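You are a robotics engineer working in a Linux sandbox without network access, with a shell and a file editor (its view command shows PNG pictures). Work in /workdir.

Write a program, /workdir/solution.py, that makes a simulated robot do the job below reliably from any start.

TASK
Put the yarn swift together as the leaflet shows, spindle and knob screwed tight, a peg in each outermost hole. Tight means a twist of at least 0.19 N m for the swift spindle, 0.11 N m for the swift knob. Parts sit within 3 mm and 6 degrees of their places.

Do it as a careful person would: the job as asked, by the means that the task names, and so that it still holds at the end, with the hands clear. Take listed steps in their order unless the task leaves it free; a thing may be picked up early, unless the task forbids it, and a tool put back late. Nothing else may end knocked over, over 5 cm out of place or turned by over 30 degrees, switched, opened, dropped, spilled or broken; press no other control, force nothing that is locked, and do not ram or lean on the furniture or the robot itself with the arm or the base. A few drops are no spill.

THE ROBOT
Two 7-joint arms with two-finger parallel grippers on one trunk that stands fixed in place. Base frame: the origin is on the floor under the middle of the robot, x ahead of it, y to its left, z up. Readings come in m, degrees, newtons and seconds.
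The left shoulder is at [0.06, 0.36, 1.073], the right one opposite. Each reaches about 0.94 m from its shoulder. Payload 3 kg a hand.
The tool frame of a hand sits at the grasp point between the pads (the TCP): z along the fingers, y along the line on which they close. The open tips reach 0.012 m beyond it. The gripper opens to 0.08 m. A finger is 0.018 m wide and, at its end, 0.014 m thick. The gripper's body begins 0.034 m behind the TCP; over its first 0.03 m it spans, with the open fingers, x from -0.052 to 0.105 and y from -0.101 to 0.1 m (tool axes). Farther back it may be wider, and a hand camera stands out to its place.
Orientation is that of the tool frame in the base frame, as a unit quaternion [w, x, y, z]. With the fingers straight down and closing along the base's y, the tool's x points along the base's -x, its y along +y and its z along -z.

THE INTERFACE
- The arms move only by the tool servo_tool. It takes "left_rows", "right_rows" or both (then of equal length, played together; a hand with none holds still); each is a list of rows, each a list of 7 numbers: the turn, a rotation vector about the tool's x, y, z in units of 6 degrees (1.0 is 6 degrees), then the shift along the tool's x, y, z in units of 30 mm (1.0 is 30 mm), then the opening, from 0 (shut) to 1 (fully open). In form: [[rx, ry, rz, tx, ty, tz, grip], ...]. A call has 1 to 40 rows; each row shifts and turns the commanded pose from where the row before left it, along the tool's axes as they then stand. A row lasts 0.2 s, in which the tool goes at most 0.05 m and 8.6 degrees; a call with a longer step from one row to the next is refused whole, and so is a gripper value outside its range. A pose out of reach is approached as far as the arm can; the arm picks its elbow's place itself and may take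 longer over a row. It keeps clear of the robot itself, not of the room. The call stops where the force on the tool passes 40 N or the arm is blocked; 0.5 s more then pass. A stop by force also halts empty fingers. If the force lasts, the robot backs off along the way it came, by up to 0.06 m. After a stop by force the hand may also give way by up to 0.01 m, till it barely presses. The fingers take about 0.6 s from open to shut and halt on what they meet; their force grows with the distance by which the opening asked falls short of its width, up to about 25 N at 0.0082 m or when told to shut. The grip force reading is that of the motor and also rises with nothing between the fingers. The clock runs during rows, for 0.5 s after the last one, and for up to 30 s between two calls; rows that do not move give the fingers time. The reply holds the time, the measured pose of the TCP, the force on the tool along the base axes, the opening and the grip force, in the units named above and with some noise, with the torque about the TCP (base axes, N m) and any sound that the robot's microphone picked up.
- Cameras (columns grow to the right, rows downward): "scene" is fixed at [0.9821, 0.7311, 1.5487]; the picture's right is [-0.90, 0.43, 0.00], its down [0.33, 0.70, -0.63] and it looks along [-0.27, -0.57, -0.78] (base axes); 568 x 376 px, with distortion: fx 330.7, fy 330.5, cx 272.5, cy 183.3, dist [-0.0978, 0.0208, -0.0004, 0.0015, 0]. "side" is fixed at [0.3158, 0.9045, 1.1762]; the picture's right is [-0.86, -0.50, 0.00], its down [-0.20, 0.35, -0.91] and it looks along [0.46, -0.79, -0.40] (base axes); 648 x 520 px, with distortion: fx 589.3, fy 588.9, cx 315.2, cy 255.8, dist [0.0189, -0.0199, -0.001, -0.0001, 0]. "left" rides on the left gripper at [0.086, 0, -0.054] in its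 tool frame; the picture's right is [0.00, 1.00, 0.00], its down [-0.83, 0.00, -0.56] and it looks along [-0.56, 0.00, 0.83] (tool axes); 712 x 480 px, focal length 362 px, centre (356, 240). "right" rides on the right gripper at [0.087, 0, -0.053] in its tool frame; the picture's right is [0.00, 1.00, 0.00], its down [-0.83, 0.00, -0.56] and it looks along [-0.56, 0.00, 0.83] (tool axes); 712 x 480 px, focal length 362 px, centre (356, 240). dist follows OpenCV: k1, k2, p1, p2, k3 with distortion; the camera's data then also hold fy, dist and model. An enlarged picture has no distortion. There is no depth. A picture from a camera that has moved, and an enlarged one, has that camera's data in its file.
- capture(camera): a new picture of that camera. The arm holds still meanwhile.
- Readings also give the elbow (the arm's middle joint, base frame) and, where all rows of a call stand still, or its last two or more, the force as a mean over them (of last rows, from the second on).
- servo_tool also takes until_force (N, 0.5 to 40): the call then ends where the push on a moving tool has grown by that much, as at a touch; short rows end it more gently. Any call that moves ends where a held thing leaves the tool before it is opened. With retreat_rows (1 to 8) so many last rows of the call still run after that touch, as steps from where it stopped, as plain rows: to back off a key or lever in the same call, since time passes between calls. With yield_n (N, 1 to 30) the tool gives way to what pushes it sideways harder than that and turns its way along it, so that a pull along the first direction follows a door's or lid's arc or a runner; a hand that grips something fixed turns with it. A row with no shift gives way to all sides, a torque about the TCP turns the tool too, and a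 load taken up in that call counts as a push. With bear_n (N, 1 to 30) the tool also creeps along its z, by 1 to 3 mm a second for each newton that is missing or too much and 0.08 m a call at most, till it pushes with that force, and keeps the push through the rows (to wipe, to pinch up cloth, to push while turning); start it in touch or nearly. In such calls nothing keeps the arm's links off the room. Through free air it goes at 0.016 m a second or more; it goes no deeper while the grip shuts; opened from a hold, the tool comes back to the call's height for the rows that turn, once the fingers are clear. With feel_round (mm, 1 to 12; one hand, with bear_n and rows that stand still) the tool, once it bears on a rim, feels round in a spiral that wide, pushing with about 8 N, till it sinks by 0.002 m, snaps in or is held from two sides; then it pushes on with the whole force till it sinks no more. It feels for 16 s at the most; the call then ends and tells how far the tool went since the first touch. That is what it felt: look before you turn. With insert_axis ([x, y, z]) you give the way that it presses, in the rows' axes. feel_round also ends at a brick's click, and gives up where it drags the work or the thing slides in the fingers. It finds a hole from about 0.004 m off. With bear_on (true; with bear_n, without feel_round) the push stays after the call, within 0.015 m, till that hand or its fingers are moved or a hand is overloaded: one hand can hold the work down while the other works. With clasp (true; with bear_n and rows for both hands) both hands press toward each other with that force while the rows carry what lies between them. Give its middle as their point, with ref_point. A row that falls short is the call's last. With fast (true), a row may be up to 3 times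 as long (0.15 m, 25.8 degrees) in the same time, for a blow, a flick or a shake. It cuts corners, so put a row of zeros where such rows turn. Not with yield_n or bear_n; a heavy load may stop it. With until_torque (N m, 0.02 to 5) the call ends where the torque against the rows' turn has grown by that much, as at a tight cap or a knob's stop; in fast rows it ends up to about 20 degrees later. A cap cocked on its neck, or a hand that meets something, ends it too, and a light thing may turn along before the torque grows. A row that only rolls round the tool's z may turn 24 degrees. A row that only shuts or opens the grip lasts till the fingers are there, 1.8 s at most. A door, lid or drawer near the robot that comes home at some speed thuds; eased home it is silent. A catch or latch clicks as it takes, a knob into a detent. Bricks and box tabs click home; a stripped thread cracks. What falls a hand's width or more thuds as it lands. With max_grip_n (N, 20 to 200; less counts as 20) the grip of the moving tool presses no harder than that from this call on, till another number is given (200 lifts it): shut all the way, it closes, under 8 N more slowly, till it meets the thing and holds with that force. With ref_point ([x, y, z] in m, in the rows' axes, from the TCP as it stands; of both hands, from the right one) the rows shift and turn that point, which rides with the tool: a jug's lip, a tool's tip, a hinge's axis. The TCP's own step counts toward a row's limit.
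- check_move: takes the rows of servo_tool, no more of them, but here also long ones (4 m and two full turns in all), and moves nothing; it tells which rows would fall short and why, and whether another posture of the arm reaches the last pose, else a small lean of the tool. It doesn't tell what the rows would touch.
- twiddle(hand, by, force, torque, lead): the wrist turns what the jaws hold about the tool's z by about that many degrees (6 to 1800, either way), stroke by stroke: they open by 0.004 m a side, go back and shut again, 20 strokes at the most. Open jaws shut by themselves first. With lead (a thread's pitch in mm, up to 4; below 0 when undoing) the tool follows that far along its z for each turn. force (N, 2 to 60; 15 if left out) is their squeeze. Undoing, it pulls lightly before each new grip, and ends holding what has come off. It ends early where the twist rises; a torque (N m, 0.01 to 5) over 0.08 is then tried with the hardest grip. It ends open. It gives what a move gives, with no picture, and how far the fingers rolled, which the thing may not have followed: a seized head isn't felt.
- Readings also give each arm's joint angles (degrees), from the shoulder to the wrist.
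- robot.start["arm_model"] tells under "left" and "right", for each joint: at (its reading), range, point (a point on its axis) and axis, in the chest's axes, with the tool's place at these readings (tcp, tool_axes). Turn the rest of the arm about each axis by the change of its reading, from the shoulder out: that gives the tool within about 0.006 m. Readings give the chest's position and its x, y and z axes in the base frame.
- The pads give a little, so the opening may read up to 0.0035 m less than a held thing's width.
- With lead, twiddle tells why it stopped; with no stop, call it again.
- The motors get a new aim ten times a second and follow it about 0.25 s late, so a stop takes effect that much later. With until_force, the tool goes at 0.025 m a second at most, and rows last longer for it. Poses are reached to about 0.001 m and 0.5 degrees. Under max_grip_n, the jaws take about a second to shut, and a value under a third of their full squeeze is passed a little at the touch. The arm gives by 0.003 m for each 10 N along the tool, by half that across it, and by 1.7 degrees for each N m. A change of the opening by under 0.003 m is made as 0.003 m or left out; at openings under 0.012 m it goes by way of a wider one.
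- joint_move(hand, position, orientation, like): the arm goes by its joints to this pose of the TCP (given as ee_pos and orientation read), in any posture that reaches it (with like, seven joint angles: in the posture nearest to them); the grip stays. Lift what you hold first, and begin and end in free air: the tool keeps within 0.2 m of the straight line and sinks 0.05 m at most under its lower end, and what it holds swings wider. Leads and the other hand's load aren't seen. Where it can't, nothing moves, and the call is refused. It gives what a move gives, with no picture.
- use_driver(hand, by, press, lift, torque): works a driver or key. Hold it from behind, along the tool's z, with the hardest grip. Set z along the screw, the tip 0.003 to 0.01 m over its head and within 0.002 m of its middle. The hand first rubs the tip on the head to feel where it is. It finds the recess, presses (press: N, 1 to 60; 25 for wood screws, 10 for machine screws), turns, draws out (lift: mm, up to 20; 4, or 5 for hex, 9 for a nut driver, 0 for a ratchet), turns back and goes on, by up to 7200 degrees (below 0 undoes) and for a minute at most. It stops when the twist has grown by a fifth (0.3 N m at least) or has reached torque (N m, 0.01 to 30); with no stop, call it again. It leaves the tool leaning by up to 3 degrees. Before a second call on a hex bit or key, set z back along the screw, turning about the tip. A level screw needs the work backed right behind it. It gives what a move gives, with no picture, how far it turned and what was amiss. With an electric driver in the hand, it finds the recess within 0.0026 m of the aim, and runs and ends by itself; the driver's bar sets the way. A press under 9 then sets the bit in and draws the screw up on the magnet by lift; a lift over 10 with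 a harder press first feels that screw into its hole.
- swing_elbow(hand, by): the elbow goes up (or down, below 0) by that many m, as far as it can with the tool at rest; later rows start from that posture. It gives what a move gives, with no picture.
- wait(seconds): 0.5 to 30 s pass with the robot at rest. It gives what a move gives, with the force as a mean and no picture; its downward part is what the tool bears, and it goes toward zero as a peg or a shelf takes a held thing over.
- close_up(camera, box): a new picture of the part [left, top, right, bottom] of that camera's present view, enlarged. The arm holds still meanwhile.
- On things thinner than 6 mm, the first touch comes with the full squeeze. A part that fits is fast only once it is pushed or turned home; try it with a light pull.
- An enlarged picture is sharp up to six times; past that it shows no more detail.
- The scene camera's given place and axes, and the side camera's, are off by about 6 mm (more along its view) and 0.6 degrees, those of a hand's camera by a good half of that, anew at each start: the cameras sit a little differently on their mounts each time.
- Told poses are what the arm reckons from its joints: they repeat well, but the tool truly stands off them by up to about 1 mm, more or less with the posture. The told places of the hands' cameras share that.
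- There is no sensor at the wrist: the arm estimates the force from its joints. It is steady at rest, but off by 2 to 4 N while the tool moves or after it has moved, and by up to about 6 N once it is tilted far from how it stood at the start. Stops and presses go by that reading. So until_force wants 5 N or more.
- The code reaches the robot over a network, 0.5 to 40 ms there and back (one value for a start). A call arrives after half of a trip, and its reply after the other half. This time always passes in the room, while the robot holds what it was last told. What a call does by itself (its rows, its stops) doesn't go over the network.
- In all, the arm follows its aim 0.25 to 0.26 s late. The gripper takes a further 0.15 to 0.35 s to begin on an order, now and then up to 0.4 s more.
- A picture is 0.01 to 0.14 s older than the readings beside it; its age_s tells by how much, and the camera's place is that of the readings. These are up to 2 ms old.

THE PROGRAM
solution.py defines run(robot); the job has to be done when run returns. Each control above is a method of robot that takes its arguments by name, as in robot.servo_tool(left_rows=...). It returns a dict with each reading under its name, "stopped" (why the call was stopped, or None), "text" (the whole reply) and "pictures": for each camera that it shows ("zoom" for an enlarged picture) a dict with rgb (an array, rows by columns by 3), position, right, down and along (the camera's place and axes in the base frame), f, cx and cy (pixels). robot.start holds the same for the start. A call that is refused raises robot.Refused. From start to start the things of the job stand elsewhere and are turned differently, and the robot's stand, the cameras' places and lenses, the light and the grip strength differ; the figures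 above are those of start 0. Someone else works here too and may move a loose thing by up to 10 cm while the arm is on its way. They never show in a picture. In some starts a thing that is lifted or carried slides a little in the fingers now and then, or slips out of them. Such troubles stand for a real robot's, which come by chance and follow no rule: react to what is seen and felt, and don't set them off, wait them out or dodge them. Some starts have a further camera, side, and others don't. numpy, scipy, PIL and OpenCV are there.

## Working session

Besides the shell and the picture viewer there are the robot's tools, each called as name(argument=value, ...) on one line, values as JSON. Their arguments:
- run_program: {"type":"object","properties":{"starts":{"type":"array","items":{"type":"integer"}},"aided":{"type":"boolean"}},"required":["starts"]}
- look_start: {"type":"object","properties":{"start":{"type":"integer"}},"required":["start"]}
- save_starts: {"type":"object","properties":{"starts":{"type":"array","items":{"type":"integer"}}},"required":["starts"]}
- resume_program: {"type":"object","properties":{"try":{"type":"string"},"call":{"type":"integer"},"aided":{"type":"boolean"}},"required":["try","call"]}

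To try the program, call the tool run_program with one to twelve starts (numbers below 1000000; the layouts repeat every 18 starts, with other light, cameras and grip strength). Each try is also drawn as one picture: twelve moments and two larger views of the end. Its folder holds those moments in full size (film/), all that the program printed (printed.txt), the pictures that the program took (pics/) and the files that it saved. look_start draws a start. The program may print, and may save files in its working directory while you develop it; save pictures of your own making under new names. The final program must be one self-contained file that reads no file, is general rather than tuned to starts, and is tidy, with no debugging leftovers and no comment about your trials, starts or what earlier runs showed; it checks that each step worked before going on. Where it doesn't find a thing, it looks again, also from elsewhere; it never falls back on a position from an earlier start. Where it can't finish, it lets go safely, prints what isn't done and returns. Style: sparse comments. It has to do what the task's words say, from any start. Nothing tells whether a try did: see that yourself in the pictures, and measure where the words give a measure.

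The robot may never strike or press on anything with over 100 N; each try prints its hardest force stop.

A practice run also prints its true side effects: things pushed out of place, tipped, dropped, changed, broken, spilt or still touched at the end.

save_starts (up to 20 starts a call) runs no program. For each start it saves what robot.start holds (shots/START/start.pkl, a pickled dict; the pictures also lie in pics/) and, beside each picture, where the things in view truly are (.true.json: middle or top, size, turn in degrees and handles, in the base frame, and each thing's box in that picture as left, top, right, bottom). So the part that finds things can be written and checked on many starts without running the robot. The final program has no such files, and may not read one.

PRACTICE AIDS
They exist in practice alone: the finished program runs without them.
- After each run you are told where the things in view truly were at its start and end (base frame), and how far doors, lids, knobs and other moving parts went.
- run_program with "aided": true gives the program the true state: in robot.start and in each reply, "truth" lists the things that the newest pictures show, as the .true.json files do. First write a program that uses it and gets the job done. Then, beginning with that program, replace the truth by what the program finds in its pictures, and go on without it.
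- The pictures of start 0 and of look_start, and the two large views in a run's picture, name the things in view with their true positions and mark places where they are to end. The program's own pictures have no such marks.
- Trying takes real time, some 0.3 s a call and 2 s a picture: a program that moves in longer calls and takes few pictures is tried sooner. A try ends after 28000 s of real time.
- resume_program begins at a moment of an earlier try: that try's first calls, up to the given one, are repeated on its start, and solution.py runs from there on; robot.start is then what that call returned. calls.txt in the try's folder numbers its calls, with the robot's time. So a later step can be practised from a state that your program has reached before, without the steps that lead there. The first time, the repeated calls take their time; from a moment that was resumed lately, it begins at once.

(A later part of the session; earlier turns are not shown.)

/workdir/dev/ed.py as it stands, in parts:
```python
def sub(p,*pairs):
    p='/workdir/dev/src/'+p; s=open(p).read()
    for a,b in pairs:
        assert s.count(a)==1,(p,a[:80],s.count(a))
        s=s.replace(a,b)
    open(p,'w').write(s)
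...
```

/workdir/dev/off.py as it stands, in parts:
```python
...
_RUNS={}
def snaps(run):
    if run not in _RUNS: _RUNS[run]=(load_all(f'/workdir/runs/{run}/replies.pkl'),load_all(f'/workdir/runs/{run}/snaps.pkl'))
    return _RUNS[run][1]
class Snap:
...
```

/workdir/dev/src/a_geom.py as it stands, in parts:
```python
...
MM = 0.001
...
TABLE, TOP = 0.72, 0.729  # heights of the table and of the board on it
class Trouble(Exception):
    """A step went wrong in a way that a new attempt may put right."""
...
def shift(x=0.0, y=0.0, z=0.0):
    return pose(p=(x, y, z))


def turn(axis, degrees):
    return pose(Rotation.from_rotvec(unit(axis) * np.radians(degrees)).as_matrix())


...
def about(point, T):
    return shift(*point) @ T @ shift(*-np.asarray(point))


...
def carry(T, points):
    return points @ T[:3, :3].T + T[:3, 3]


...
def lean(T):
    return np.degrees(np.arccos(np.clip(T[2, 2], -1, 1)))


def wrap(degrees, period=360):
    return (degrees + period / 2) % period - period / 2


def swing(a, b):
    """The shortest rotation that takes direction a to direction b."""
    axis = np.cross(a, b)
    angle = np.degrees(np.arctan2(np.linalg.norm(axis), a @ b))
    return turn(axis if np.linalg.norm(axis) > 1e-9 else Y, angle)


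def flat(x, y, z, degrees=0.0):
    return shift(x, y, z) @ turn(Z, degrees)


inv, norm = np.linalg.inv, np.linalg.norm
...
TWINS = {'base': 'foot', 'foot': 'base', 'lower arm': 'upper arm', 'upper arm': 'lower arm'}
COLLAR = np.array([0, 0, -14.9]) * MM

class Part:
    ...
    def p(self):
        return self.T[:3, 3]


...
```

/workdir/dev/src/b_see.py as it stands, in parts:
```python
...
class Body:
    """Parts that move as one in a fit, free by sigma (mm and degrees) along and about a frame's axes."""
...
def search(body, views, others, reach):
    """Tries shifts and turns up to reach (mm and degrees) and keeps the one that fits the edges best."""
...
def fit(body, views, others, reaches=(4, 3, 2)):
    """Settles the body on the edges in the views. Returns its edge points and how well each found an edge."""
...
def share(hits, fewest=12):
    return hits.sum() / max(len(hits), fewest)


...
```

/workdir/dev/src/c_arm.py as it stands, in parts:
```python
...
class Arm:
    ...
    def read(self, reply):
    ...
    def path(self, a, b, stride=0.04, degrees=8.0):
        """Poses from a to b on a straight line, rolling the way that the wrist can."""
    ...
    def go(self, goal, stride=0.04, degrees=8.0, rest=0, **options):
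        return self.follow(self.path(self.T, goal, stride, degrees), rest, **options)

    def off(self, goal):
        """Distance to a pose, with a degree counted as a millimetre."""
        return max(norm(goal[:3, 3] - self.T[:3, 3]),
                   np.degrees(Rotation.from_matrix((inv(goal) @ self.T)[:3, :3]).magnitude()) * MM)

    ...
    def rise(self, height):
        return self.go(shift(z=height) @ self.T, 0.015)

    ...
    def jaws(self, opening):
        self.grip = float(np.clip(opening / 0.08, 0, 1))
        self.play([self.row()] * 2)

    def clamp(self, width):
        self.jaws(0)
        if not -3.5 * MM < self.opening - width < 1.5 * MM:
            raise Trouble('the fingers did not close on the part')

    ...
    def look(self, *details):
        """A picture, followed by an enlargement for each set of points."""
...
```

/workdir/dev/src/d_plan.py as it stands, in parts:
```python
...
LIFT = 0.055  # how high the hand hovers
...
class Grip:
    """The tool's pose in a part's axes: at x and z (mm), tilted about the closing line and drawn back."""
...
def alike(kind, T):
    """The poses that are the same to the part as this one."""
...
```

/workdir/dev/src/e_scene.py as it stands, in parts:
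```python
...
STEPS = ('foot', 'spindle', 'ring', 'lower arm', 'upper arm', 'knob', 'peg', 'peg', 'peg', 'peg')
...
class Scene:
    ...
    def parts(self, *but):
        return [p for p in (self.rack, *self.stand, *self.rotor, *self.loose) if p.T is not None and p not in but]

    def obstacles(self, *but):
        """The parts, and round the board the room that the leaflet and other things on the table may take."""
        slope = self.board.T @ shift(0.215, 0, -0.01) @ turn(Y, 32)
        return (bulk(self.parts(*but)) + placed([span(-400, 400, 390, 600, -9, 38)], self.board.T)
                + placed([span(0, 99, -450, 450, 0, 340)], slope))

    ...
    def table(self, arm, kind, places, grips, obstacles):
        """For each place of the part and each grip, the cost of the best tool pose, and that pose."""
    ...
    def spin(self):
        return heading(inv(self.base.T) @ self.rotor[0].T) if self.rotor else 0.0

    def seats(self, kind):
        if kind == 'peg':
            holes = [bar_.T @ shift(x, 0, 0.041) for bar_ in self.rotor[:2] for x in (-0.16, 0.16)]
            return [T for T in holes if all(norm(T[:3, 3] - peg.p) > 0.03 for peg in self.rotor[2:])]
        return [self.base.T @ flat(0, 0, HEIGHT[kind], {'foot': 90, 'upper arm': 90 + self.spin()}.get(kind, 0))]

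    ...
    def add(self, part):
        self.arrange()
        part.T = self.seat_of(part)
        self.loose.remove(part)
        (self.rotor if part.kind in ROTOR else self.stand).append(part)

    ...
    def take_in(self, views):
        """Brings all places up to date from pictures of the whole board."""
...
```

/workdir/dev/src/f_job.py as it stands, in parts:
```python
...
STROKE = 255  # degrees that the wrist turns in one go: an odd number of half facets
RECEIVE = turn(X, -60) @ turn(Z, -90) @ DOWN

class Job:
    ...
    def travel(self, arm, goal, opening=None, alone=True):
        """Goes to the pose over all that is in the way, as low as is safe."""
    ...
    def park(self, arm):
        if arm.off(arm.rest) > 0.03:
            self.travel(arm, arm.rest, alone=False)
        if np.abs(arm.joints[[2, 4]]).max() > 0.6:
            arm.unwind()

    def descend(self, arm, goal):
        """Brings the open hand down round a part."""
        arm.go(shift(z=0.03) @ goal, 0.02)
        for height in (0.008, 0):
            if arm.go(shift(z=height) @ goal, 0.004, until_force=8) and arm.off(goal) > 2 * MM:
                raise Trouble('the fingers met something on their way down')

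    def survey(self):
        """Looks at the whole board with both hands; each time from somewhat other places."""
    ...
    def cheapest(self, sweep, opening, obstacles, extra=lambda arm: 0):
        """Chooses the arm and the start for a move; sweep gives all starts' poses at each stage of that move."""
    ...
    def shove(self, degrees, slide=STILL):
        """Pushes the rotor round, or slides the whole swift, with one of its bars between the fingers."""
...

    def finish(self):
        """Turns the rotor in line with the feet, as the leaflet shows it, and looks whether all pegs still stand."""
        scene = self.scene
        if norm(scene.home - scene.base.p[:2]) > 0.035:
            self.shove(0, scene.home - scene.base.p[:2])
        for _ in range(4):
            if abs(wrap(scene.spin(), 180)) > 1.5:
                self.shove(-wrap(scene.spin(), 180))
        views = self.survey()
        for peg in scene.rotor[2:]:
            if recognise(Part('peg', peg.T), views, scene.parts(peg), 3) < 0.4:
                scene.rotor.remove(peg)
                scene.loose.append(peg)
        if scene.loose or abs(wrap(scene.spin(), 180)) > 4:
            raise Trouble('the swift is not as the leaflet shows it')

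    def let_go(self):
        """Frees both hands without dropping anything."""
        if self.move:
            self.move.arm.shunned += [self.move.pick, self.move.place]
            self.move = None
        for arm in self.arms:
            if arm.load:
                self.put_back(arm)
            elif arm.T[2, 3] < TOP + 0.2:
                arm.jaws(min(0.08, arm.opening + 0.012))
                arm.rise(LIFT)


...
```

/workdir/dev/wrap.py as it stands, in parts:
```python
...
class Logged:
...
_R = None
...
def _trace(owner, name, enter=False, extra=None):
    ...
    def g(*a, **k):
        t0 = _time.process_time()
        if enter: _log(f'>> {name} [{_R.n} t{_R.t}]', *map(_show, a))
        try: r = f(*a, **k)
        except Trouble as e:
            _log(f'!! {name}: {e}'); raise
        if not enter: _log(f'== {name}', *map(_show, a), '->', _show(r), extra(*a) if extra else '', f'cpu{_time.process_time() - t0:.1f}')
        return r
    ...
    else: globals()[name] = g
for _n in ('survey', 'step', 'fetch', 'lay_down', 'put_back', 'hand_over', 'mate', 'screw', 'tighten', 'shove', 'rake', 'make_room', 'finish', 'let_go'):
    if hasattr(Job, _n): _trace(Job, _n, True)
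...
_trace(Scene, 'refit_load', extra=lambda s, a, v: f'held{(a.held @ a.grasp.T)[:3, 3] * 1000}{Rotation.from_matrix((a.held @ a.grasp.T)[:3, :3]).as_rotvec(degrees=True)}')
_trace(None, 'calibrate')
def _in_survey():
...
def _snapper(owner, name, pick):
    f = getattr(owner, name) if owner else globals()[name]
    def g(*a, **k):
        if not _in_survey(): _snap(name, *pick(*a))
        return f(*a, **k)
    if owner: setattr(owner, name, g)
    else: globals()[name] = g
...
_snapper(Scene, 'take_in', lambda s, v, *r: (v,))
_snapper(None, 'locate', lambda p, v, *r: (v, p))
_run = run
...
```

```bash
cd /workdir; cat dev/src/b_see2.py; cat dev/off.py
```

```text
# ---------------------------------------------------------------- finding things

def top_map(views, image_of, middle, z, half, cell):
    """The mean of the views' images as seen from above on the plane z (rows go along y)."""
    ticks = np.arange(-half, half, cell)
    points = np.stack(np.broadcast_arrays(middle[0] + ticks, middle[1] + ticks[:, None], z), -1)
    total = weight = 0
    for view in views:
        image, mask = image_of(view)
        pixels, depth = view.project(points)
        valid = view.sample(mask, pixels) * (depth > 0) * ((pixels > 0) & (pixels < view.size - 1)).all(-1)
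        total, weight = total + valid * view.sample(image, pixels), weight + valid
    return (total / np.maximum(weight, 1)).astype(np.float32)


def rectangles(image, middle, cell, size, rim, headings, count):
    """The places and headings where a rectangle stands out most from its rim."""
    n, inner = len(image), [2 * int(s / cell / 2) + 1 for s in size]
    outer, peaks = [k + 2 * round(rim / cell) for k in inner], []
    for angle in headings:
        M = cv2.getRotationMatrix2D((n / 2, n / 2), float(angle), 1)
        turned_ = cv2.warpAffine(image, M, (n, n))
        inside, whole = (cv2.boxFilter(turned_, -1, tuple(k), normalize=False, borderType=cv2.BORDER_CONSTANT)
                         for k in (inner, outer))
        score = inside / np.prod(inner) - 0.7 * (whole - inside) / (np.prod(outer) - np.prod(inner))
        for _ in range(count):
            _, best, _, (u, v) = cv2.minMaxLoc(score)
            peaks.append((best, middle[:2] + (cv2.invertAffineTransform(M) @ [u, v, 1] - n / 2) * cell, angle))
            cv2.rectangle(score, (u - inner[0] // 2, v - inner[1] // 2), (u + inner[0] // 2, v + inner[1] // 2), -9, -1)
    kept = []
    for best, p, angle in sorted(peaks, key=lambda peak: -peak[0]):
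        beside = [np.abs(carry(inv(flat(*q, 0, a)), np.r_[p, 0]))[:2] > np.array(size) * 0.7 for _, q, a in kept]
        if all(d.any() or abs(wrap(angle - k[2], 180)) > 30 for d, k in zip(beside, kept)) and len(kept) < count:
            kept.append((best, p, angle))
    return kept


def find_board(views):
    def warmth(view):
        log = np.log(view.rgb + 6)
        bright = view.rgb[..., 1] > 0.6 * np.percentile(view.rgb[..., 1], 85)
        warm = log[..., 0] - log[..., 1]
        return np.clip(warm - np.percentile(warm[bright], 75) + 0.15, -0.12, 0.12) * bright, view.free_of([])
    middle = np.array([0.75, 0.1])
    image = top_map(views, warmth, middle, TOP, 0.7, 4 * MM)
    _, p, angle = rectangles(image, middle, 4 * MM, (0.39, 0.74), 0.02, np.arange(-20, 20.1, 1), 1)[0]
    return flat(*p, TOP, angle)


def anchor(view, parts, others):
    """Corrects the view's camera so that the parts, taken as one, fit its picture."""
    body = Body(parts, (8, 8, 8, 0.5, 0.5, 1), shift(*view.ground(view.centre, TOP)[0]))
    search(body, [view], others, (14, 14, 12, 0, 0, 0))
    score = share(fit(body, [view], others, (8, 6, 4, 3, 2))[1])
    view.fix = body.frame @ inv(twist(body.xi)) @ inv(body.frame) @ view.fix
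    body.move(-body.xi)
    return score


def calibrate(view):
    """Finds how the camera sits on its mount from the open finger pads, and returns how well they fit."""
    pads = Part('pads', view.tool)
    body = Body([pads], (5, 5, 5, 0.3, 0.3, 0.3), view.tool)
    search(body, [view], [], (11, 11, 13, 0, 0, 0))
    score = share(fit(body, [view], [], (4, 3, 2, 2))[1])
    if score > 0.7:
        view.arm.lens = inv(view.told) @ view.tool @ inv(pads.T) @ view.T
    return score


def pivot(part):
    """A frame at the part's thick place: upright, with x along it if it lies."""
    axis = part.T[:3, 0 if part.kind in BARS else 2]
    return flat(*carry(part.T, COLLAR * (part.kind == 'spindle')), np.degrees(np.arctan2(axis[1], axis[0])))


def rest_height(kind, R):
    return TOP - (SHAPES[kind].corners @ R[2, :3]).min()


def stands(T):
    """Whether this is the pose of a peg or the spindle on end."""
    return int(lean(T) < 20 and T[2, 3] > TOP + 0.034)


def on_edge(kind, T):
    return kind in BARS and lean(T) > 60


def locate(part, views, others, reach=6):
    """Refits a loose part within reach (mm) of where it is thought to be, and returns how well it fits."""
    facets = 15 * (part.kind in ('knob', 'spindle'))
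    if part.kind in BARS:
        search(Body([part], (9,) * 6, pivot(part)), views, others, (reach, reach, 0, 0, 0, reach / 2))
        level = lean(part.T) < 1 and part.p[2] < TOP + 0.014
        sigma = (3, 3, 0.7, 0.1, 0.1, 2) if level else (3, 3, 1.5, 2, 1, 2)
        return agreement(part, *fit(Body([part], sigma, pivot(part)), views, others))
    lying = 45 < lean(part.T) < 135
    search(Body([part], (9,) * 6, pivot(part)), views, others, (reach, reach, 0, 0, reach * lying, 1.5 * reach * lying))
    if facets:
        search(Body([part], (9,) * 6, part.T), views, others, (0, 0, 0, 0, 0, facets))
    elif part.kind == 'peg' and not lying:  # it has play in its hole
        search(Body([part], (9,) * 6, part.T @ shift(z=-0.039)), views, others, (0, 0, 0, 11, 11, 0))
    steady = 2 if part.kind == 'peg' else 8
    sigma = (3, 3, 2, 9, 9, 9) if lying else (3, 3, 2, steady, steady, facets)
    score = share(fit(Body([part], sigma, pivot(part)), views, others)[1])
    if lean(part.T) < 7 and part.kind in ('ring', 'knob'):
        part.T = flat(*part.p, heading(part.T))
        score = share(fit(Body([part], (2, 2, 1, 0.1, 0.1, facets)), views, others)[1])
    return score


def relocate(part, views, others):
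    """Like locate; a bar that fits less than well is also tried further along its line."""
    start = part.T
    best = locate(part, views, others), part.T
    for slide in np.arange(-0.1, 0.101, 0.01) if part.kind in BARS and 0.2 < best[0] < 0.82 else ():
        part.T = start @ shift(slide)
        best = max(best, (locate(part, views, others) - 0.05, part.T), key=lambda b: b[0])
    part.T = best[1]
    return best[0]


def recognise(part, views, others, reach):
    """Like locate, but the colour has to be right as well."""
    return locate(part, views, others, reach) * min(1, colour_share(part, views, others) / 0.4)


def overhang(board, points, weights=(1, 1)):
    return norm(np.maximum(np.abs(carry(inv(board.T), points)[..., :2]) - (0.195, 0.37), 0) * weights, axis=-1)


def stray(board, points):
    """How unlikely a place is for a part. Off the board, the floor or the leaflet can look like one."""
    return overhang(board, points, (4, 2))


def patches(kind, views, others, board, size, headings, count, level=0.0):
    """Places on and round the board where the kind's colour fills a rectangle of this size."""
    ticks, colour = np.arange(-0.55, 0.55, 2.5 * MM), COLOURS[kind][0]
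    covers = [p for p in others if not level or p.kind not in COLOURS or COLOURS[p.kind][0] == colour]
    image = top_map(views, lambda v: (v.tint(colour), v.free_of(covers)), board.p, TOP + 0.013 + level, 0.55, 2.5 * MM)
    cells = board.p + np.stack(np.broadcast_arrays(ticks, ticks[:, None], 0), -1)
    image *= np.clip(1 - stray(board, cells) / 0.25, 0, 1)
    found = rectangles(image, board.p, 2.5 * MM, size, 0.015, headings, count)
    return [(p, angle) for strength, p, angle in found if strength > 0.12]


LEVELS = (0, 0.005, 0.012, 0.022, 0.036, 0.054, 0.072)  # by how much other parts may prop a part up


def tips(level, half):
    """The tilts of a long part that is propped up: none, or with one of its ends down."""
    tip = np.degrees(np.arcsin(min(level / half, 0.6)))
    return (0, tip, -tip) if level else (0,)


def find_bar(kind, views, others, board, seats, level):
    """Scores and poses for a bar: on a seat, where its colour is and its notch shows the right way up, or on edge."""
    size = np.ptp(SHAPES[kind].corners, axis=0)
    for trial in [Part(kind, seat) for seat in seats]:
        yield recognise(trial, views, others, 8), trial.T
    spots = patches(kind, views, others, board, size[:2], np.arange(0, 180, 2), 4, level)
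    for (p, angle), tip in itertools.product(spots, tips(level, size[0] / 2)):
        trials = [Part(k, flat(*p, TOP + size[2] / 2 + level, angle) @ turn(Y, tip)) for k in (kind, TWINS[kind])]
        if level:
            search(Body(trials[:1], (9,) * 6, trials[0].T), views, others, (0, 18, 9, 0, 3, 4))
            fit(Body(trials[:1], (1, 5, 5, 8, 4, 4), trials[0].T), views, others, (6, 4, 3))
        reach = (45, 2, 0, 0, 0, 0) if level else (45, 18, 0, 0, 0, 2)
        search(Body(trials[:1], (9,) * 6, trials[0].T), views, others, reach)
        score, detail = recognise(trials[0], views, others, 4) - 2 * overhang(board, trials[0].p), []
        trials[1].T = trials[0].T
        for trial in trials:
            points, hits = fit(Body([trial], (0.1,) * 6), views, others, (2,))
            detail.append(share(hits[norm(points - trial.p, axis=1) < 0.8 * size[1]], 30))
        if detail[0] > detail[1]:
            yield score, trials[0].T
    for (p, angle), side in itertools.product(spots if level == LEVELS[1] else (), (90, -90)):
        trial = Part(kind, flat(*p, TOP + size[1] / 2, angle) @ turn(X, side))
        search(Body([trial], (9,) * 6, pivot(trial)), views, others, (45, 18, 0, 0, 0, 4))
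        yield recognise(trial, views, others, 4) - 2 * overhang(board, trial.p), trial.T


def stances(kind, level):
    """The ways in which a small part may rest, as rotations."""
    def around(tilts, step):
        return [turn(Z, a) @ turn(Y, tilt) for tilt in tilts for a in range(0, 360, step)]
    if kind in ('spindle', 'peg'):
        return around([(87 if kind == 'peg' else 102) + tip for tip in tips(level, 0.042)], 15)
    toppled = around([90], 20)[:9] if kind == 'ring' else around([90], 30) + [turn(X, 180)]
    return [np.eye(4)] + around([28], 45) + toppled


def find_small(kind, views, others, board, sockets, level):
    """Scores and poses for a small part: at a patch of its colour, or standing in one of the sockets."""
    guesses, side, poses = list(sockets), {'spindle': 0.018, 'peg': 0.014}.get(kind, 0.03), stances(kind, level)
    for spot, _ in patches(kind, views, others, board, (side, side), [0], 4, level):
        trials = []
        for R in poses:
            on_table = overhang(board, np.r_[spot, TOP]) > 0.01 or not level and 0 < lean(R) < 45
            z = rest_height(kind, poses[0] if level else R) + level - (TOP - TABLE) * on_table
            trials.append(Part(kind, flat(*(spot - carry(R, COLOURS[kind][1].mean(0))[:2]), z) @ R))
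        reach = (30 if kind == 'peg' else 9, 9, 6 * bool(level), 0, 0, 0)
        scores = [search(Body([t], (9,) * 6, pivot(t)), views, others, reach) for t in trials]
        guesses += [trials[k].T for k in {0, *np.argsort(scores)[-3:]}]
    for trial in [Part(kind, T) for T in guesses]:
        score = recognise(trial, views, others, 4) - stray(board, trial.p)
        yield score + 0.06 * (lean(trial.T) < 1 and score > 0.5), trial.T
import glob,json,pickle,sys,os
for f in sorted(glob.glob('/workdir/dev/src/[a-y]_*.py')): exec(compile(open(f).read(),f,'exec'))
np.set_printoptions(precision=3,suppress=True,linewidth=170)
NAMES={'cross foot':'foot','swift spindle':'spindle','spacer ring':'ring','lower arm':'lower arm','upper arm':'upper arm','swift knob':'knob','swift base':'base','yarn peg':'peg','swift board':'board'}
class FakeArm:
    def __init__(s,side): s.side=side; s.lens=np.eye(4); s.mount=MOUNT[side]; s.white=np.ones(3); s.T=np.eye(4); s.opening=0.08
def mount(pic,tool): return inv(tool)@pose(np.column_stack([pic[k] for k in('right','down','along')]),pic['position'])
def tool_of(r,side):
    q=r[side+'_orientation']; return pose(Rotation.from_quat([*q[1:],q[0]]).as_matrix(),r[side+'_ee_pos'])
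_s=pickle.load(open('/workdir/shots/0/start.pkl','rb'))
MOUNT={k:mount(_s['pictures'][k],tool_of(_s,k)) for k in('left','right')}
def load_view(path,arm,opening=0.08):
    pic=json.load(open(path[:-4]+'.json')); pic['rgb']=cv2.imread(path)[...,::-1]
    arm.T=pose(np.column_stack([pic[k] for k in('right','down','along')]),pic['position'])@inv(MOUNT[arm.side]); arm.opening=opening
    return View(pic,arm)
def true_parts(s):
    T={}
    for f in glob.glob(f'/workdir/shots/{s%18}/pics/*.true.json'):
        for t in json.load(open(f))['things']:
            if t['name'] in NAMES: T[(t['name'],tuple(t['centre']))]=t
    out=[]
    for (n,c),t in sorted(T.items()):
        k=NAMES[n]
        if k=='board': continue
        if k=='base': out+=[Part('board',flat(c[0],c[1],TOP)),Part('rack',flat(c[0],c[1]-0.33,TOP))]
        out.append(Part(k,flat(*c,t['yaw']))); out[-1].true=t
    return out
def draw(view,parts,others=(),scale=1,colour=(0,255,0)):
    im=np.ascontiguousarray(np.clip(view.rgb[...,::-1],0,255).astype(np.uint8)); im=cv2.resize(im,None,fx=scale,fy=scale,interpolation=cv2.INTER_CUBIC)
    for p in parts:
        if p.T is None: continue
        P,n=view.edges([p],list(parts)+list(others))
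        if not len(P): continue
        gap,st=view.offsets(P,n,2)
        for (u,v),g,s_ in zip((view.project(P)[0]+0.5)*scale-0.5,gap,st):
            cv2.circle(im,(int(u*16),int(v*16)),12,colour if abs(g)<1.3 and s_>0.4 else (255,0,255),-1,cv2.LINE_AA,4)
    return im

def load_all(path):
    out=[]; f=open(path,'rb')
    while True:
        try: out.append(pickle.load(f))
        except EOFError: return out
_RUNS={}
def snaps(run):
    if run not in _RUNS: _RUNS[run]=(load_all(f'/workdir/runs/{run}/replies.pkl'),load_all(f'/workdir/runs/{run}/snaps.pkl'))
    return _RUNS[run][1]
class Snap:
    def __init__(s,run,d):
        s.d=d; s.n=d['n']; s.name=d['name']; arms={k:FakeArm(k) for k in('left','right')}; s.views=[]
        for no,side,lens,white,mnt,opening,fix in d['views']:
            a=arms[side]; a.lens,a.white,a.mount,a.opening=lens,white,mnt,opening
            pic=dict(list(_RUNS[run][0][no][2]['pictures'].values())[0]); pic['rgb']=cv2.imdecode(pic['rgb'],1)
            s.views.append(View(pic,a)); s.views[-1].fix=fix
        s.scene=sc=Scene(tuple(arms.values())); P=[Part(k,T) for k,T in d['parts']]
        sc.board,sc.rack,sc.base=P[:3]; sc.stand=P[2:2+d['ns']]; sc.rotor=P[2+d['ns']:2+d['ns']+d['nr']]; sc.loose=P[2+d['ns']+d['nr']:]
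        s.part=P[d['part']] if d['part'] is not None else None
        if d['arm']:
            side,T,held,g=d['arm']; s.arm=a=arms[side]; a.T,a.held,a.load=T,held,s.part; a.grasp=Grip(1,0,0,0); a.grasp.__dict__.update(g)
    def err(s,part):
        c=[np.array(t['centre']) for t in s.d['truth'] if NAMES.get(t['name'],t['name'])==part.kind]
        return (part.p-min(c,key=lambda q:norm(q-part.p)))*1000 if c else np.full(3,np.nan)
def snap(run,n,name): return Snap(run,[d for d in snaps(run) if d['n']==n and d['name']==name][0])
```

```bash
cd /workdir; cat > dev/t48.py <<'E'
exec(open('/workdir/dev/off.py').read())
import time
np.set_printoptions(precision=1,suppress=True,linewidth=170)
def plumb(peg,views,others,T):
    peg.T=T; foot=T@shift(z=-0.039)
    search(Body([peg],(9,)*6,foot),views,others,(1,1,0,10,10,0))
    return share(fit(Body([peg],(1.5,1.5,1,6,6,0),peg.T@shift(z=-0.039)),views,others)[1])
for run in sys.argv[1:]:
    run=os.path.basename(run)
    S=[d for d in snaps(run) if d['name']=='take_in' and d['nr']==7]
    for d in S:
        s=Snap(run,d); sc=s.scene
        for v in s.views: v.fix=np.eye(4)
        sc.take_in(s.views)
        R=_RUNS[run][0]; tr={}
        for r in R[s.n-14:s.n+1]:
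            for t in r[2].get('truth') or []:
                if t['name']=='yarn peg': tr[round(t['centre'][0]/0.04+.3),round(t['centre'][1]/0.04+.3)]=t
        o=[]
        for peg in sc.rotor[3:]:
            T=peg.T; t=min(tr.values(),key=lambda t:norm(np.array(t['centre'])-peg.p))
            sco=plumb(peg,s.views,sc.parts(peg),T)
            o.append(f"{peg.p[:2]*1000} true{t['tilt']} got {lean(peg.T):.1f} s{sco:.2f}{' <<<' if abs(lean(peg.T)-t['tilt'])>1.8 else ''}")
        print(run,s.n,' | '.join(o),flush=True)
    _RUNS.pop(run)
E
OMP_NUM_THREADS=1 python3 dev/t48.py runs/034_* > /tmp/a.txt & OMP_NUM_THREADS=1 python3 dev/t48.py runs/035_* > /tmp/b.txt; wait; cat /tmp/a.txt /tmp/b.txt
```

```text
(no output)
```

```bash
cd /workdir; sed -i "s/d\['nr'\]==7/d['nr']==6/; s/sc.rotor\[3:\]/sc.rotor[2:]/" dev/t48.py
OMP_NUM_THREADS=1 python3 dev/t48.py runs/034_* > /tmp/a.txt & OMP_NUM_THREADS=1 python3 dev/t48.py runs/035_* > /tmp/b.txt; wait; cat /tmp/a.txt /tmp/b.txt
```

```text
034_start20 716 [780.8 327. ] true0 got 0.2 s0.99 | [896.7 133. ] true0 got 1.5 s0.98 | [699.3  16.9] true0 got 0.5 s0.94 | [584.2 209.9] true0 got 1.1 s0.87
034_start39 669 [800.9 326.1] true6 got 6.2 s0.99 | [925.8 134.4] true0 got 0.9 s0.98 | [733.9  12.7] true0 got 0.7 s0.99 | [613.4 203.6] true0 got 1.1 s0.93
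034_start41 734 [839.  301.2] true0 got 0.3 s0.96 | [881.3  79.9] true0 got 0.2 s0.98 | [657.7  37.2] true0 got 0.1 s0.98 | [615.1 258.5] true0 got 1.8 s0.91
034_start43 684 [783.  325.4] true0 got 0.8 s0.98 | [930.7 150.9] true0 got 1.1 s0.99 | [757.9   6. ] true0 got 1.0 s0.97 | [611.7 180.5] true0 got 1.1 s0.93
034_start45 765 [782.9 327.5] true0 got 0.7 s0.99 | [919.9 146. ] true0 got 0.8 s0.99 | [739.1  10.5] true0 got 0.3 s0.99 | [603.3 191.3] true0 got 0.5 s0.96
034_start47 761 [791.3 337.5] true0 got 0.8 s0.99 | [919.7 149.4] true0 got 0.9 s0.99 | [733.   22.9] true0 got 0.7 s0.97 | [605.2 211.2] true0 got 1.0 s0.93
034_start48 682 [759.6 332.7] true0 got 0.5 s0.96 | [914.7 164. ] true8 got 7.6 s0.99 | [743.2  12.7] true0 got 0.2 s0.95 | [591.5 178.3] true0 got 1.9 s0.91 <<<
034_start52 650 [836.9 310.1] true0 got 0.3 s0.97 | [914.6  99. ] true0 got 1.8 s0.93 <<< | [700.3  21.1] true0 got 0.3 s0.97 | [623. 232.] true0 got 1.1 s0.90
035_start54 676 [809.6 317.6] true0 got 0.7 s0.96 | [918.  117.5] true0 got 8.9 s0.33 <<< | [727.9   7.8] true0 got 0.6 s0.97 | [614.7 206.1] true0 got 0.8 s0.92
035_start54 712 [809.5 317.5] true0 got 0.7 s0.95 | [727.7   7.9] true0 got 0.6 s0.96 | [614.5 206.1] true0 got 1.1 s0.93 | [923.6 119.5] true0 got 2.1 s0.87 <<<
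035_start55 702 [755.  330.2] true0 got 0.3 s0.98 | [899.  158.8] true0 got 1.7 s0.96 | [724.3  11.2] true0 got 0.3 s0.99 | [580.  183.2] true0 got 1.7 s0.93
035_start57 642 [789.  324.7] true0 got 0.3 s0.98 | [900.9 129.8] true0 got 1.1 s0.99 | [701.4  17. ] true0 got 0.8 s0.97 | [590.2 213.1] true0 got 0.6 s0.95
035_start58 765 [788.4 331.1] true0 got 0.5 s0.99 | [931.5 153.1] true0 got 2.5 s0.79 <<< | [755.7  12.8] true0 got 0.6 s0.99 | [613.5 191. ] true0 got 1.1 s0.95
035_start60 668 [766.1 324. ] true0 got 0.5 s0.98 | [902. 145.] true0 got 1.1 s0.99 | [720.7   7.2] true0 got 0.4 s0.99 | [584.5 186.7] true0 got 1.4 s0.90
035_start62 713 [806.2 309. ] true0 got 0.3 s0.97 | [924.4 116.2] true5 got 0.0 s0.00 <<< | [735.9  -3.6] true5 got 4.9 s0.99 | [614.5 191.2] true0 got 0.3 s0.94
035_start62 749 [805.9 309. ] true0 got 0.3 s0.95 | [736.1  -3.4] true5 got 4.9 s0.99 | [614.5 191.5] true0 got 0.5 s0.89 | [927.  118.7] true5 got 4.5 s0.99
035_start64 667 [810.8 314.4] true0 got 0.6 s0.98 | [916.1 114.6] true0 got 0.2 s0.98 | [714.8   9.3] true0 got 0.7 s0.99 | [609.8 208.8] true0 got 0.8 s0.95
035_start67 606 [820.9 313.5] true0 got 0.3 s0.98 | [917.2 109.5] true0 got 0.4 s0.99 | [712.   13.6] true0 got 0.2 s0.98 | [616.6 217.8] true0 got 1.0 s0.95
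035_start68 613 [791.9 317.6] true0 got 0.4 s0.99 | [902.6 127.3] true8 got 8.0 s0.93 | [708.2   8.6] true0 got 0.7 s0.97 | [594.7 204.9] true0 got 0.6 s0.94
035_start69 671 [795.4 376.4] true0 got 0.4 s0.98 | [902. 176.] true0 got 1.0 s0.99 | [702.3  69.3] true0 got 0.5 s0.99 | [595.9 269.9] true0 got 0.1 s0.94
035_start71 615 [747.3 335.2] true0 got 0.4 s0.99 | [894.  162.9] true0 got 1.3 s0.98 | [719.5  15.6] true0 got 0.7 s0.98 | [574.1 188.2] true0 got 1.2 s0.91
035_start74 729 [796.4 317. ] true6 got 6.4 s0.99 | [930.2 136. ] true0 got 1.8 s0.92 <<< | [748.1   5.3] true0 got 0.9 s0.97 | [614.6 190. ] true0 got 0.8 s0.95
```

```bash
cd /workdir; sed -n 1,40p dev/t10.py; cat > dev/t49.py <<'E'
exec(open('/workdir/dev/off.py').read())
np.set_printoptions(precision=1,suppress=True,linewidth=170)
class R: pass
for st in (0,3,15):
    r=R(); r.start=pickle.load(open(f'/workdir/shots/{st}/start.pkl','rb'))
    job=Job(r); sc=job.scene
    sc.board.T=flat(0.755,0.168,TOP); sc.rack.T=sc.board.T@shift(y=-0.33)
    grips=[Grip(14,0,20,t,gape=20) for t in (0,-15,15,-30,30,-45,45)]
    for bx,by,h in itertools.product((0.755,0.79,0.81),(0.13,0.168,0.25),(90,65)):
        sc.base.T=flat(bx,by,0.74,h); sc.stand=[sc.base]; sc.rotor=[]; sc.loose=[Part(k) for k in STEPS]
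        for p in list(sc.loose): p.T=sc.seats(p.kind)[0]; sc.add(p)
        o=[]
        for peg in sc.rotor[2:]:
            c=np.array([sc.table(a,'peg',[peg.T],grips,sc.obstacles(peg))[0][0] for a in job.arms]); i=np.unravel_index(c.argmin(),c.shape)
            o.append(f'{peg.p[:2]*1000} {"LR"[i[0]]} t{grips[i[1]].tilt} c{c.min():.1f}')
        print(st,bx,by,h,' | '.join(o))
E
python3 dev/t49.py
```

```text
exec(open('/workdir/dev/off.py').read())
import time
class R0: pass
def true_scene(s,J):
    sc=J.scene; tp=true_parts(s); sc.home=[p for p in tp if p.kind=='base'][0].p[:2]
    for p in tp:
        t=getattr(p,'true',None)
        if p.kind in('board','rack','base'): getattr(sc,p.kind).T=p.T
        else:
            q=[q for q in sc.loose if q.kind==p.kind and q.T is None][0]; q.T=p.T
            if p.kind in('spindle','ring') and t['tilt']>5: q.T=POSES[s][p.kind]
    return sc
if not os.path.exists('/tmp/poses.pkl'):
    __name__='x'; exec(open('/workdir/dev/t6.py').read()); POSES={}
    for s in range(18):
        _,V=views_of(str(s)); tp=true_parts(s); board,rack=[p for p in tp if p.kind in('board','rack')]; POSES[s]={}
        for v in V:
            anchor(v,[board,rack],[]); P=carry(board.T,np.random.uniform(-1,1,(900,3))*[0.19,0.36,0]); P=P[v.open_to(P,[])]
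            if len(P): v.arm.white=np.median(v.sample(v.rgb,v.project(P)[0][None])[0],0); v.tint('red')
        for p in tp:
            if p.kind in('spindle','ring') and p.true['tilt']>5:
                sc,T=find_small(p.kind,V,[q for q in tp if q.kind in BARS+('rack','peg')],board); T[:3,3]=p.p; POSES[s][p.kind]=T; print(s,p.kind,sc,lean(T),p.true['tilt'])
    pickle.dump(POSES,open('/tmp/poses.pkl','wb'))
POSES=pickle.load(open('/tmp/poses.pkl','rb'))
def desc(m,part): return f"{m.arm.side[0].upper()} c{m.cost:.1f} x{m.grip.T[0,3]*1000:.0f} t{m.grip.tilt} r{m.arm.angles(m.pick)[0]:.0f}"+(f">{m.arm.angles(m.place)[0]:.0f}" if m.seat else f" ASIDE{m.place[:2,3].round(2)}")
for s in map(int,sys.argv[1:]):
    r=R0(); r.start=pickle.load(open(f'shots/{s}/start.pkl','rb')); J=Job(r); sc=true_scene(s,J); o=f'{s}: '; t0=time.time()
    for n in range(20):
        if not sc.loose: break
        kind=sc.loose[0].kind; part=min([p for p in sc.loose if p.kind==kind],key=lambda p:p.p[0])
        def tr(d,sl=STILL):
            global o; o+=f' SPIN{d}'; sc.displace(d,sl)
        J.shove=tr
        if kind=='peg': J.offer_hole(part)
        seats=sc.seats(kind)
        other=J.hindrance(part,seats); m=J.route(other,sc.seats(other.kind) or [other.T],True) if other else J.route(part,seats); p=other or part
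        if np.isinf(m.cost): o+=f' | {p.kind} IMPOSSIBLE'; 
        else: o+=f' | {p.kind[:3]} {desc(m,p)}'+(f'{m.place[:2,3].round(2)}' if kind=='peg' else '')
        if np.isinf(m.cost) and other: other.T=None
        elif np.isinf(m.cost) or m.seat:
0 0.755 0.13 90 [755. -30.] R t0 c-1.0 | [755. 290.] L t0 c-1.0 | [915. 130.] L t-30 c0.6 | [595. 130.] L t0 c-1.0
0 0.755 0.13 65 [687.4 -15. ] L t0 c-1.0 | [822.6 275. ] L t0 c-1.0 | [900.   62.4] L t-45 c1.2 | [610.  197.6] L t0 c-1.0
0 0.755 0.168 90 [755.   8.] L t0 c-1.0 | [755. 328.] L t0 c-1.0 | [915. 168.] L t-30 c0.1 | [595. 168.] L t0 c-1.0
0 0.755 0.168 65 [687.4  23. ] L t0 c-1.0 | [822.6 313. ] L t0 c-1.0 | [900.  100.4] L t-30 c0.2 | [610.  235.6] L t0 c-1.0
0 0.755 0.25 90 [755.  90.] L t0 c-1.0 | [755. 410.] L t0 c-1.0 | [915. 250.] L t-30 c-0.1 | [595. 250.] L t0 c-1.0
0 0.755 0.25 65 [687.4 105. ] L t0 c-1.0 | [822.6 395. ] L t0 c-1.0 | [900.  182.4] L t-30 c-0.1 | [610.  317.6] L t0 c-1.1
0 0.79 0.13 90 [790. -30.] R t-15 c-0.8 | [790. 290.] L t0 c-1.0 | [950. 130.] L t0 cinf | [630. 130.] L t0 c-1.0
0 0.79 0.13 65 [722.4 -15. ] L t0 c-1.0 | [857.6 275. ] L t-15 c-0.8 | [935.   62.4] L t0 cinf | [645.  197.6] L t0 c-1.0
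0 0.79 0.168 90 [790.   8.] R t-15 c-0.8 | [790. 328.] L t0 c-1.0 | [950. 168.] L t-45 c2.5 | [630. 168.] L t0 c-1.0
0 0.79 0.168 65 [722.4  23. ] L t0 c-1.0 | [857.6 313. ] L t-15 c-0.8 | [935.  100.4] L t-45 c3.0 | [645.  235.6] L t0 c-1.0
0 0.79 0.25 90 [790.  90.] L t0 c-1.0 | [790. 410.] L t0 c-1.0 | [950. 250.] L t-45 c1.3 | [630. 250.] L t0 c-1.1
0 0.79 0.25 65 [722.4 105. ] L t0 c-1.0 | [857.6 395. ] L t-15 c-0.8 | [935.  182.4] L t-45 c1.2 | [645.  317.6] L t0 c-1.0
0 0.81 0.13 90 [810. -30.] R t-15 c-0.8 | [810. 290.] L t0 c-1.0 | [970. 130.] L t0 cinf | [650. 130.] L t0 c-1.0
0 0.81 0.13 65 [742.4 -15. ] R t0 c-1.0 | [877.6 275. ] L t-15 c-0.8 | [955.   62.4] L t0 cinf | [665.  197.6] L t0 c-1.0
0 0.81 0.168 90 [810.   8.] L t-15 c-0.8 | [810. 328.] L t0 c-1.0 | [970. 168.] L t0 cinf | [650. 168.] L t0 c-1.0
0 0.81 0.168 65 [742.4  23. ] L t0 c-1.0 | [877.6 313. ] L t-15 c-0.8 | [955.  100.4] L t0 cinf | [665.  235.6] L t0 c-1.0
0 0.81 0.25 90 [810.  90.] L t-15 c-0.8 | [810. 410.] L t0 c-1.0 | [970. 250.] L t0 cinf | [650. 250.] L t0 c-1.0
0 0.81 0.25 65 [742.4 105. ] L t0 c-1.0 | [877.6 395. ] L t-15 c-0.8 | [955.  182.4] L t-45 c3.0 | [665.  317.6] L t0 c-1.0
3 0.755 0.13 90 [755. -30.] R t0 c-1.0 | [755. 290.] L t0 c-1.0 | [915. 130.] L t-30 c0.6 | [595. 130.] L t0 c-1.0
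3 0.755 0.13 65 [687.4 -15. ] L t0 c-1.0 | [822.6 275. ] L t0 c-1.0 | [900.   62.4] L t-45 c1.2 | [610.  197.6] L t0 c-1.0
3 0.755 0.168 90 [755.   8.] L t0 c-1.0 | [755. 328.] L t0 c-1.0 | [915. 168.] L t-30 c0.1 | [595. 168.] L t0 c-1.0
3 0.755 0.168 65 [687.4  23. ] L t0 c-1.0 | [822.6 313. ] L t0 c-1.0 | [900.  100.4] L t-30 c0.2 | [610.  235.6] L t0 c-1.0
3 0.755 0.25 90 [755.  90.] L t0 c-1.0 | [755. 410.] L t0 c-1.0 | [915. 250.] L t-30 c-0.1 | [595. 250.] L t0 c-1.0
3 0.755 0.25 65 [687.4 105. ] L t0 c-1.0 | [822.6 395. ] L t0 c-1.0 | [900.  182.4] L t-30 c-0.1 | [610.  317.6] L t0 c-1.0
3 0.79 0.13 90 [790. -30.] R t-15 c-0.8 | [790. 290.] L t0 c-1.0 | [950. 130.] L t0 cinf | [630. 130.] L t0 c-1.0
3 0.79 0.13 65 [722.4 -15. ] L t0 c-1.0 | [857.6 275. ] L t-15 c-0.8 | [935.   62.4] L t0 cinf | [645.  197.6] L t0 c-1.0
3 0.79 0.168 90 [790.   8.] L t-15 c-0.8 | [790. 328.] L t0 c-1.0 | [950. 168.] L t-45 c2.5 | [630. 168.] L t0 c-1.0
3 0.79 0.168 65 [722.4  23. ] L t0 c-1.0 | [857.6 313. ] L t-15 c-0.8 | [935.  100.4] L t-45 c3.1 | [645.  235.6] L t0 c-1.0
3 0.79 0.25 90 [790.  90.] L t0 c-1.0 | [790. 410.] L t0 c-1.0 | [950. 250.] L t-45 c1.3 | [630. 250.] L t0 c-1.0
3 0.79 0.25 65 [722.4 105. ] L t0 c-1.0 | [857.6 395. ] L t-15 c-0.8 | [935.  182.4] L t-45 c1.2 | [645.  317.6] L t0 c-1.0
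3 0.81 0.13 90 [810. -30.] R t-15 c-0.8 | [810. 290.] L t0 c-1.0 | [970. 130.] L t0 cinf | [650. 130.] L t0 c-1.0
3 0.81 0.13 65 [742.4 -15. ] R t0 c-1.0 | [877.6 275. ] L t-15 c-0.8 | [955.   62.4] L t0 cinf | [665.  197.6] L t0 c-1.0
3 0.81 0.168 90 [810.   8.] L t-15 c-0.8 | [810. 328.] L t0 c-1.0 | [970. 168.] L t0 cinf | [650. 168.] L t0 c-1.0
3 0.81 0.168 65 [742.4  23. ] L t0 c-1.0 | [877.6 313. ] L t-15 c-0.8 | [955.  100.4] L t0 cinf | [665.  235.6] L t0 c-1.0
3 0.81 0.25 90 [810.  90.] L t-15 c-0.8 | [810. 410.] L t0 c-1.0 | [970. 250.] L t0 cinf | [650. 250.] L t0 c-1.0
3 0.81 0.25 65 [742.4 105. ] L t0 c-1.0 | [877.6 395. ] L t-15 c-0.8 | [955.  182.4] L t-45 c3.0 | [665.  317.6] L t0 c-1.0
15 0.755 0.13 90 [755. -30.] R t0 c-1.0 | [755. 290.] L t0 c-1.0 | [915. 130.] L t-30 c0.6 | [595. 130.] L t0 c-1.0
15 0.755 0.13 65 [687.4 -15. ] L t0 c-1.0 | [822.6 275. ] L t0 c-1.0 | [900.   62.4] L t-45 c1.2 | [610.  197.6] L t0 c-1.0
15 0.755 0.168 90 [755.   8.] L t0 c-1.0 | [755. 328.] L t0 c-1.0 | [915. 168.] L t-30 c0.1 | [595. 168.] L t0 c-1.0
15 0.755 0.168 65 [687.4  23. ] L t0 c-1.0 | [822.6 313. ] L t0 c-1.0 | [900.  100.4] L t-30 c0.2 | [610.  235.6] L t0 c-1.0
15 0.755 0.25 90 [755.  90.] L t0 c-1.0 | [755. 410.] L t0 c-1.0 | [915. 250.] L t-30 c-0.1 | [595. 250.] L t0 c-1.0
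15 0.755 0.25 65 [687.4 105. ] L t0 c-1.0 | [822.6 395. ] L t0 c-1.0 | [900.  182.4] L t-30 c-0.1 | [610.  317.6] L t0 c-1.0
15 0.79 0.13 90 [790. -30.] R t-15 c-0.8 | [790. 290.] L t0 c-1.0 | [950. 130.] L t0 cinf | [630. 130.] L t0 c-1.0
15 0.79 0.13 65 [722.4 -15. ] L t0 c-1.0 | [857.6 275. ] L t-15 c-0.8 | [935.   62.4] L t0 cinf | [645.  197.6] L t0 c-1.0
15 0.79 0.168 90 [790.   8.] L t-15 c-0.8 | [790. 328.] L t0 c-1.0 | [950. 168.] L t-45 c2.5 | [630. 168.] L t0 c-1.0
15 0.79 0.168 65 [722.4  23. ] L t0 c-1.0 | [857.6 313. ] L t-15 c-0.8 | [935.  100.4] L t-45 c3.1 | [645.  235.6] L t0 c-1.0
15 0.79 0.25 90 [790.  90.] L t0 c-1.0 | [790. 410.] L t0 c-1.0 | [950. 250.] L t-45 c1.3 | [630. 250.] L t0 c-1.0
15 0.79 0.25 65 [722.4 105. ] L t0 c-1.0 | [857.6 395. ] L t-15 c-0.8 | [935.  182.4] L t-45 c1.2 | [645.  317.6] L t0 c-1.0
15 0.81 0.13 90 [810. -30.] R t-15 c-0.8 | [810. 290.] L t0 c-1.0 | [970. 130.] L t0 cinf | [650. 130.] L t0 c-1.0
15 0.81 0.13 65 [742.4 -15. ] R t0 c-1.0 | [877.6 275. ] L t-15 c-0.8 | [955.   62.4] L t0 cinf | [665.  197.6] L t0 c-1.0
15 0.81 0.168 90 [810.   8.] L t-15 c-0.8 | [810. 328.] L t0 c-1.0 | [970. 168.] L t0 cinf | [650. 168.] L t0 c-1.0
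15 0.81 0.168 65 [742.4  23. ] L t0 c-1.0 | [877.6 313. ] L t-15 c-0.8 | [955.  100.4] L t0 cinf | [665.  235.6] L t0 c-1.0
15 0.81 0.25 90 [810.  90.] L t-15 c-0.8 | [810. 410.] L t0 c-1.0 | [970. 250.] L t0 cinf | [650. 250.] L t0 c-1.0
15 0.81 0.25 65 [742.4 105. ] L t0 c-1.0 | [877.6 395. ] L t-15 c-0.8 | [955.  182.4] L t-45 c3.0 | [665.  317.6] L t0 c-1.0
```

```bash
cd /workdir; cp -r dev/src dev/src_035; python3 - <<'E'
exec(open('/workdir/dev/ed.py').read())
sub('b_see2.py',('''def relocate(part, views, others):''','''def upright(T):
    """The pose of a peg that stands straight, with its pin where it is."""
    return about(carry(T, PIN), swing(T[:3, 2], Z)) @ T


def plumb(peg, views, others, reach):
    """Finds how a peg leans in its hole, and returns how well it fits."""
    peg.T = upright(peg.T)
    search(Body([peg], (9,) * 6, peg.T @ shift(*PIN)), views[:4], others, (reach, reach, 0, 10, 10, 0))
    return share(fit(Body([peg], (2, 2, 1, 6, 6, 0), peg.T @ shift(*PIN)), views, others)[1], 30)


def relocate(part, views, others):'''),("part.T @ shift(z=-0.039)","part.T @ shift(*PIN)"))
sub('b_see2.py',("views[:4], others, (reach, reach, 0, 10","views, others, (reach, reach, 0, 10"))
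sub('a_geom.py',("COLLAR = np.array([0, 0, -14.9]) * MM","COLLAR, PIN = -14.9 * MM * Z, -39 * MM * Z  # on the spindle and on a peg"))
s=open('dev/src/f_job.py').read()
a=s.index("    def finish(self):"); b=s.index("    def let_go(self):")
s=s[:a]+'''    def straighten(self, peg):
        """Looks at a peg from close by, and sets it upright if it leans. Returns whether all was left as it was."""
        scene, grips = self.scene, [Grip(14, 0, 20, tilt, gape=20) for tilt in range(-45, 46, 15)]
        starts, obstacles = np.array([T @ g.T for T in alike('peg', upright(peg.T)) for g in grips]), scene.obstacles(peg)
        try:
            arm, i = self.cheapest([starts], grips[0].open, obstacles)
        except Trouble:
            self.shove(90)
            self.shove(90)
            return False
        hold = inv(upright(peg.T)) @ starts[i]
        self.travel(arm, shift(z=LIFT) @ starts[i], grips[0].open)
        if plumb(peg, arm.look(), scene.parts(), 4) < 0.55:
            scene.rotor.remove(peg)
            scene.loose.append(peg)
            raise Trouble('a peg is not in its hole')
        if lean(peg.T) < PLUMB:
            return True
        arm.shunned.append(starts[i])
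        self.descend(arm, peg.T @ hold)
        arm.clamp(grips[0].width)
        peg.T = upright(peg.T)
        arm.go(shift(z=0.5 * MM) @ peg.T @ hold, 2 * MM, 2)
        arm.jaws(grips[0].open)
        arm.rise(LIFT)
        return False

    def finish(self):
        """Turns the rotor in line with the feet, as the leaflet shows it. Returns whether the pegs stood upright."""
        scene = self.scene
        if norm(scene.home - scene.base.p[:2]) > 0.03:
            self.shove(0, scene.home - scene.base.p[:2])
        for slack in (3, 2, 2, 2):
            if abs(wrap(scene.spin(), 180)) > slack:
                self.shove(-wrap(scene.spin(), 180))
        for _ in range(6):
            views = self.survey()
            if abs(wrap(scene.spin(), 180)) > 4:
                raise Trouble('the rotor is not in line with the feet')
            doubtful = [p for p in scene.rotor[2:] if plumb(p, views, scene.parts(), 1.5) < 0.7 or lean(p.T) > PLUMB]
            if all([self.straighten(peg) for peg in doubtful]):
                return
        raise Trouble('a peg does not stay upright')

'''+s[b:]
s=s.replace("""as the leaflet shows it. Returns whether the pegs stood upright.""","""as the leaflet shows it, and sees that all pegs stand upright.""")
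s=s.replace("RECEIVE = turn","PLUMB = 2.7  # degrees by which a peg may lean\nRECEIVE = turn")
s=s.replace("""        for slack in (3, 2, 2, 2):
            if abs(wrap(scene.spin(), 180)) > slack:""","""        for _ in range(4):
            if abs(wrap(scene.spin(), 180)) > 2:""")
open('dev/src/f_job.py','w').write(s)
sub('../wrap.py',("'finish', 'let_go')","'finish', 'let_go', 'straighten')"),("_trace(None, 'calibrate')","_trace(None, 'calibrate'); _trace(None, 'plumb')"),("_snapper(None, 'locate', lambda p, v, *r: (v, p))","_snapper(None, 'locate', lambda p, v, *r: (v, p)); _snapper(None, 'plumb', lambda p, v, *r: (v, p))"))
E
cat dev/ed.py dev/lim.py; tail -2 runs/037_start48/calls.txt; awk 'length>120' dev/src/*.py
```

```text
def sub(p,*pairs):
    p='/workdir/dev/src/'+p; s=open(p).read()
    for a,b in pairs:
        assert s.count(a)==1,(p,a[:80],s.count(a))
        s=s.replace(a,b)
    open(p,'w').write(s)
def between(p,a,b=None):
    s=open('/workdir/dev/src/'+p).read(); i=s.index(a); return s[i:s.index(b,i)] if b else s[i:]
_nt=[0]; _sv=Job.survey
def _survey(s):
    _nt[0]+=1
    if _nt[0]>10: raise RuntimeError('stop: too many troubles')
    return _sv(s)
Job.survey=_survey
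843 1618.5 s servo_tool
844 1619.6 s servo_tool
        starts, obstacles = np.array([T @ g.T for T in alike('peg', upright(peg.T)) for g in grips]), scene.obstacles(peg)
```

```bash
cd /workdir; python3 - <<'E'
exec(open('/workdir/dev/ed.py').read())
sub('f_job.py',("""        starts, obstacles = np.array([T @ g.T for T in alike('peg', upright(peg.T)) for g in grips]), scene.obstacles(peg)
        try:
            arm, i = self.cheapest([starts], grips[0].open, obstacles)
        except Trouble:
""","""        starts = np.array([T @ grip.T for T in alike('peg', upright(peg.T)) for grip in grips])
        try:
            arm, i = self.cheapest([starts], grips[0].open, scene.obstacles(peg))
        except Trouble:  # the far side may be out of reach
"""))
E
cat > dev/exp8.py <<'E'
def _pegs(robot):
    r=robot.capture(camera='scene')
    return [t['tilt'] for t in sorted((t for t in r['truth'] if t['name']=='yarn peg'), key=lambda t: np.arctan2(t['centre'][1]-0.17,t['centre'][0]-0.75))]
def _fin(job,robot):
    t0=_R.t
    for _ in range(3):
        try: job.finish(); break
        except Trouble as e: print('trouble',e); job.let_go(); job.survey()
    print('after',_pegs(robot),f'{_R.t-t0:.0f}s spin{job.scene.spin():.1f}',len(job.scene.loose))
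def _exp(robot):
    job=Job(robot); sc=job.scene; job.survey(); rng=np.random.default_rng(1)
    print('before',_pegs(robot)); _fin(job,robot)
    for rnd in range(4):
        for peg in sc.rotor[2:]:
            grips=[Grip(14,0,20,tilt,gape=20) for tilt in range(-45,46,15)]
            starts=np.array([T@g.T for T in alike('peg',upright(peg.T)) for g in grips])
            arm,i=job.cheapest([starts],0.034,sc.obstacles(peg)); hold=inv(upright(peg.T))@starts[i]
            job.travel(arm,shift(z=LIFT)@starts[i],0.034); plumb(peg,arm.look(),sc.parts(),4)
            job.descend(arm,peg.T@hold); arm.clamp(0.014); a=rnd*np.pi/2+rng.uniform(-.5,.5)
            peg.T=about(carry(peg.T,PIN),turn((np.cos(a),np.sin(a),0),7))@upright(peg.T)
            arm.go(peg.T@hold,2*MM,2); arm.jaws(0.034); arm.rise(LIFT); peg.T=upright(peg.T)
        print('before',_pegs(robot)); job.left.shunned=[]; job.right.shunned=[]; _fin(job,robot)
    for arm in job.arms: job.park(arm)
_run=_exp
E
sh dev/build.sh dev/pre.py dev/exp8.py
```

```text
(no output)
```

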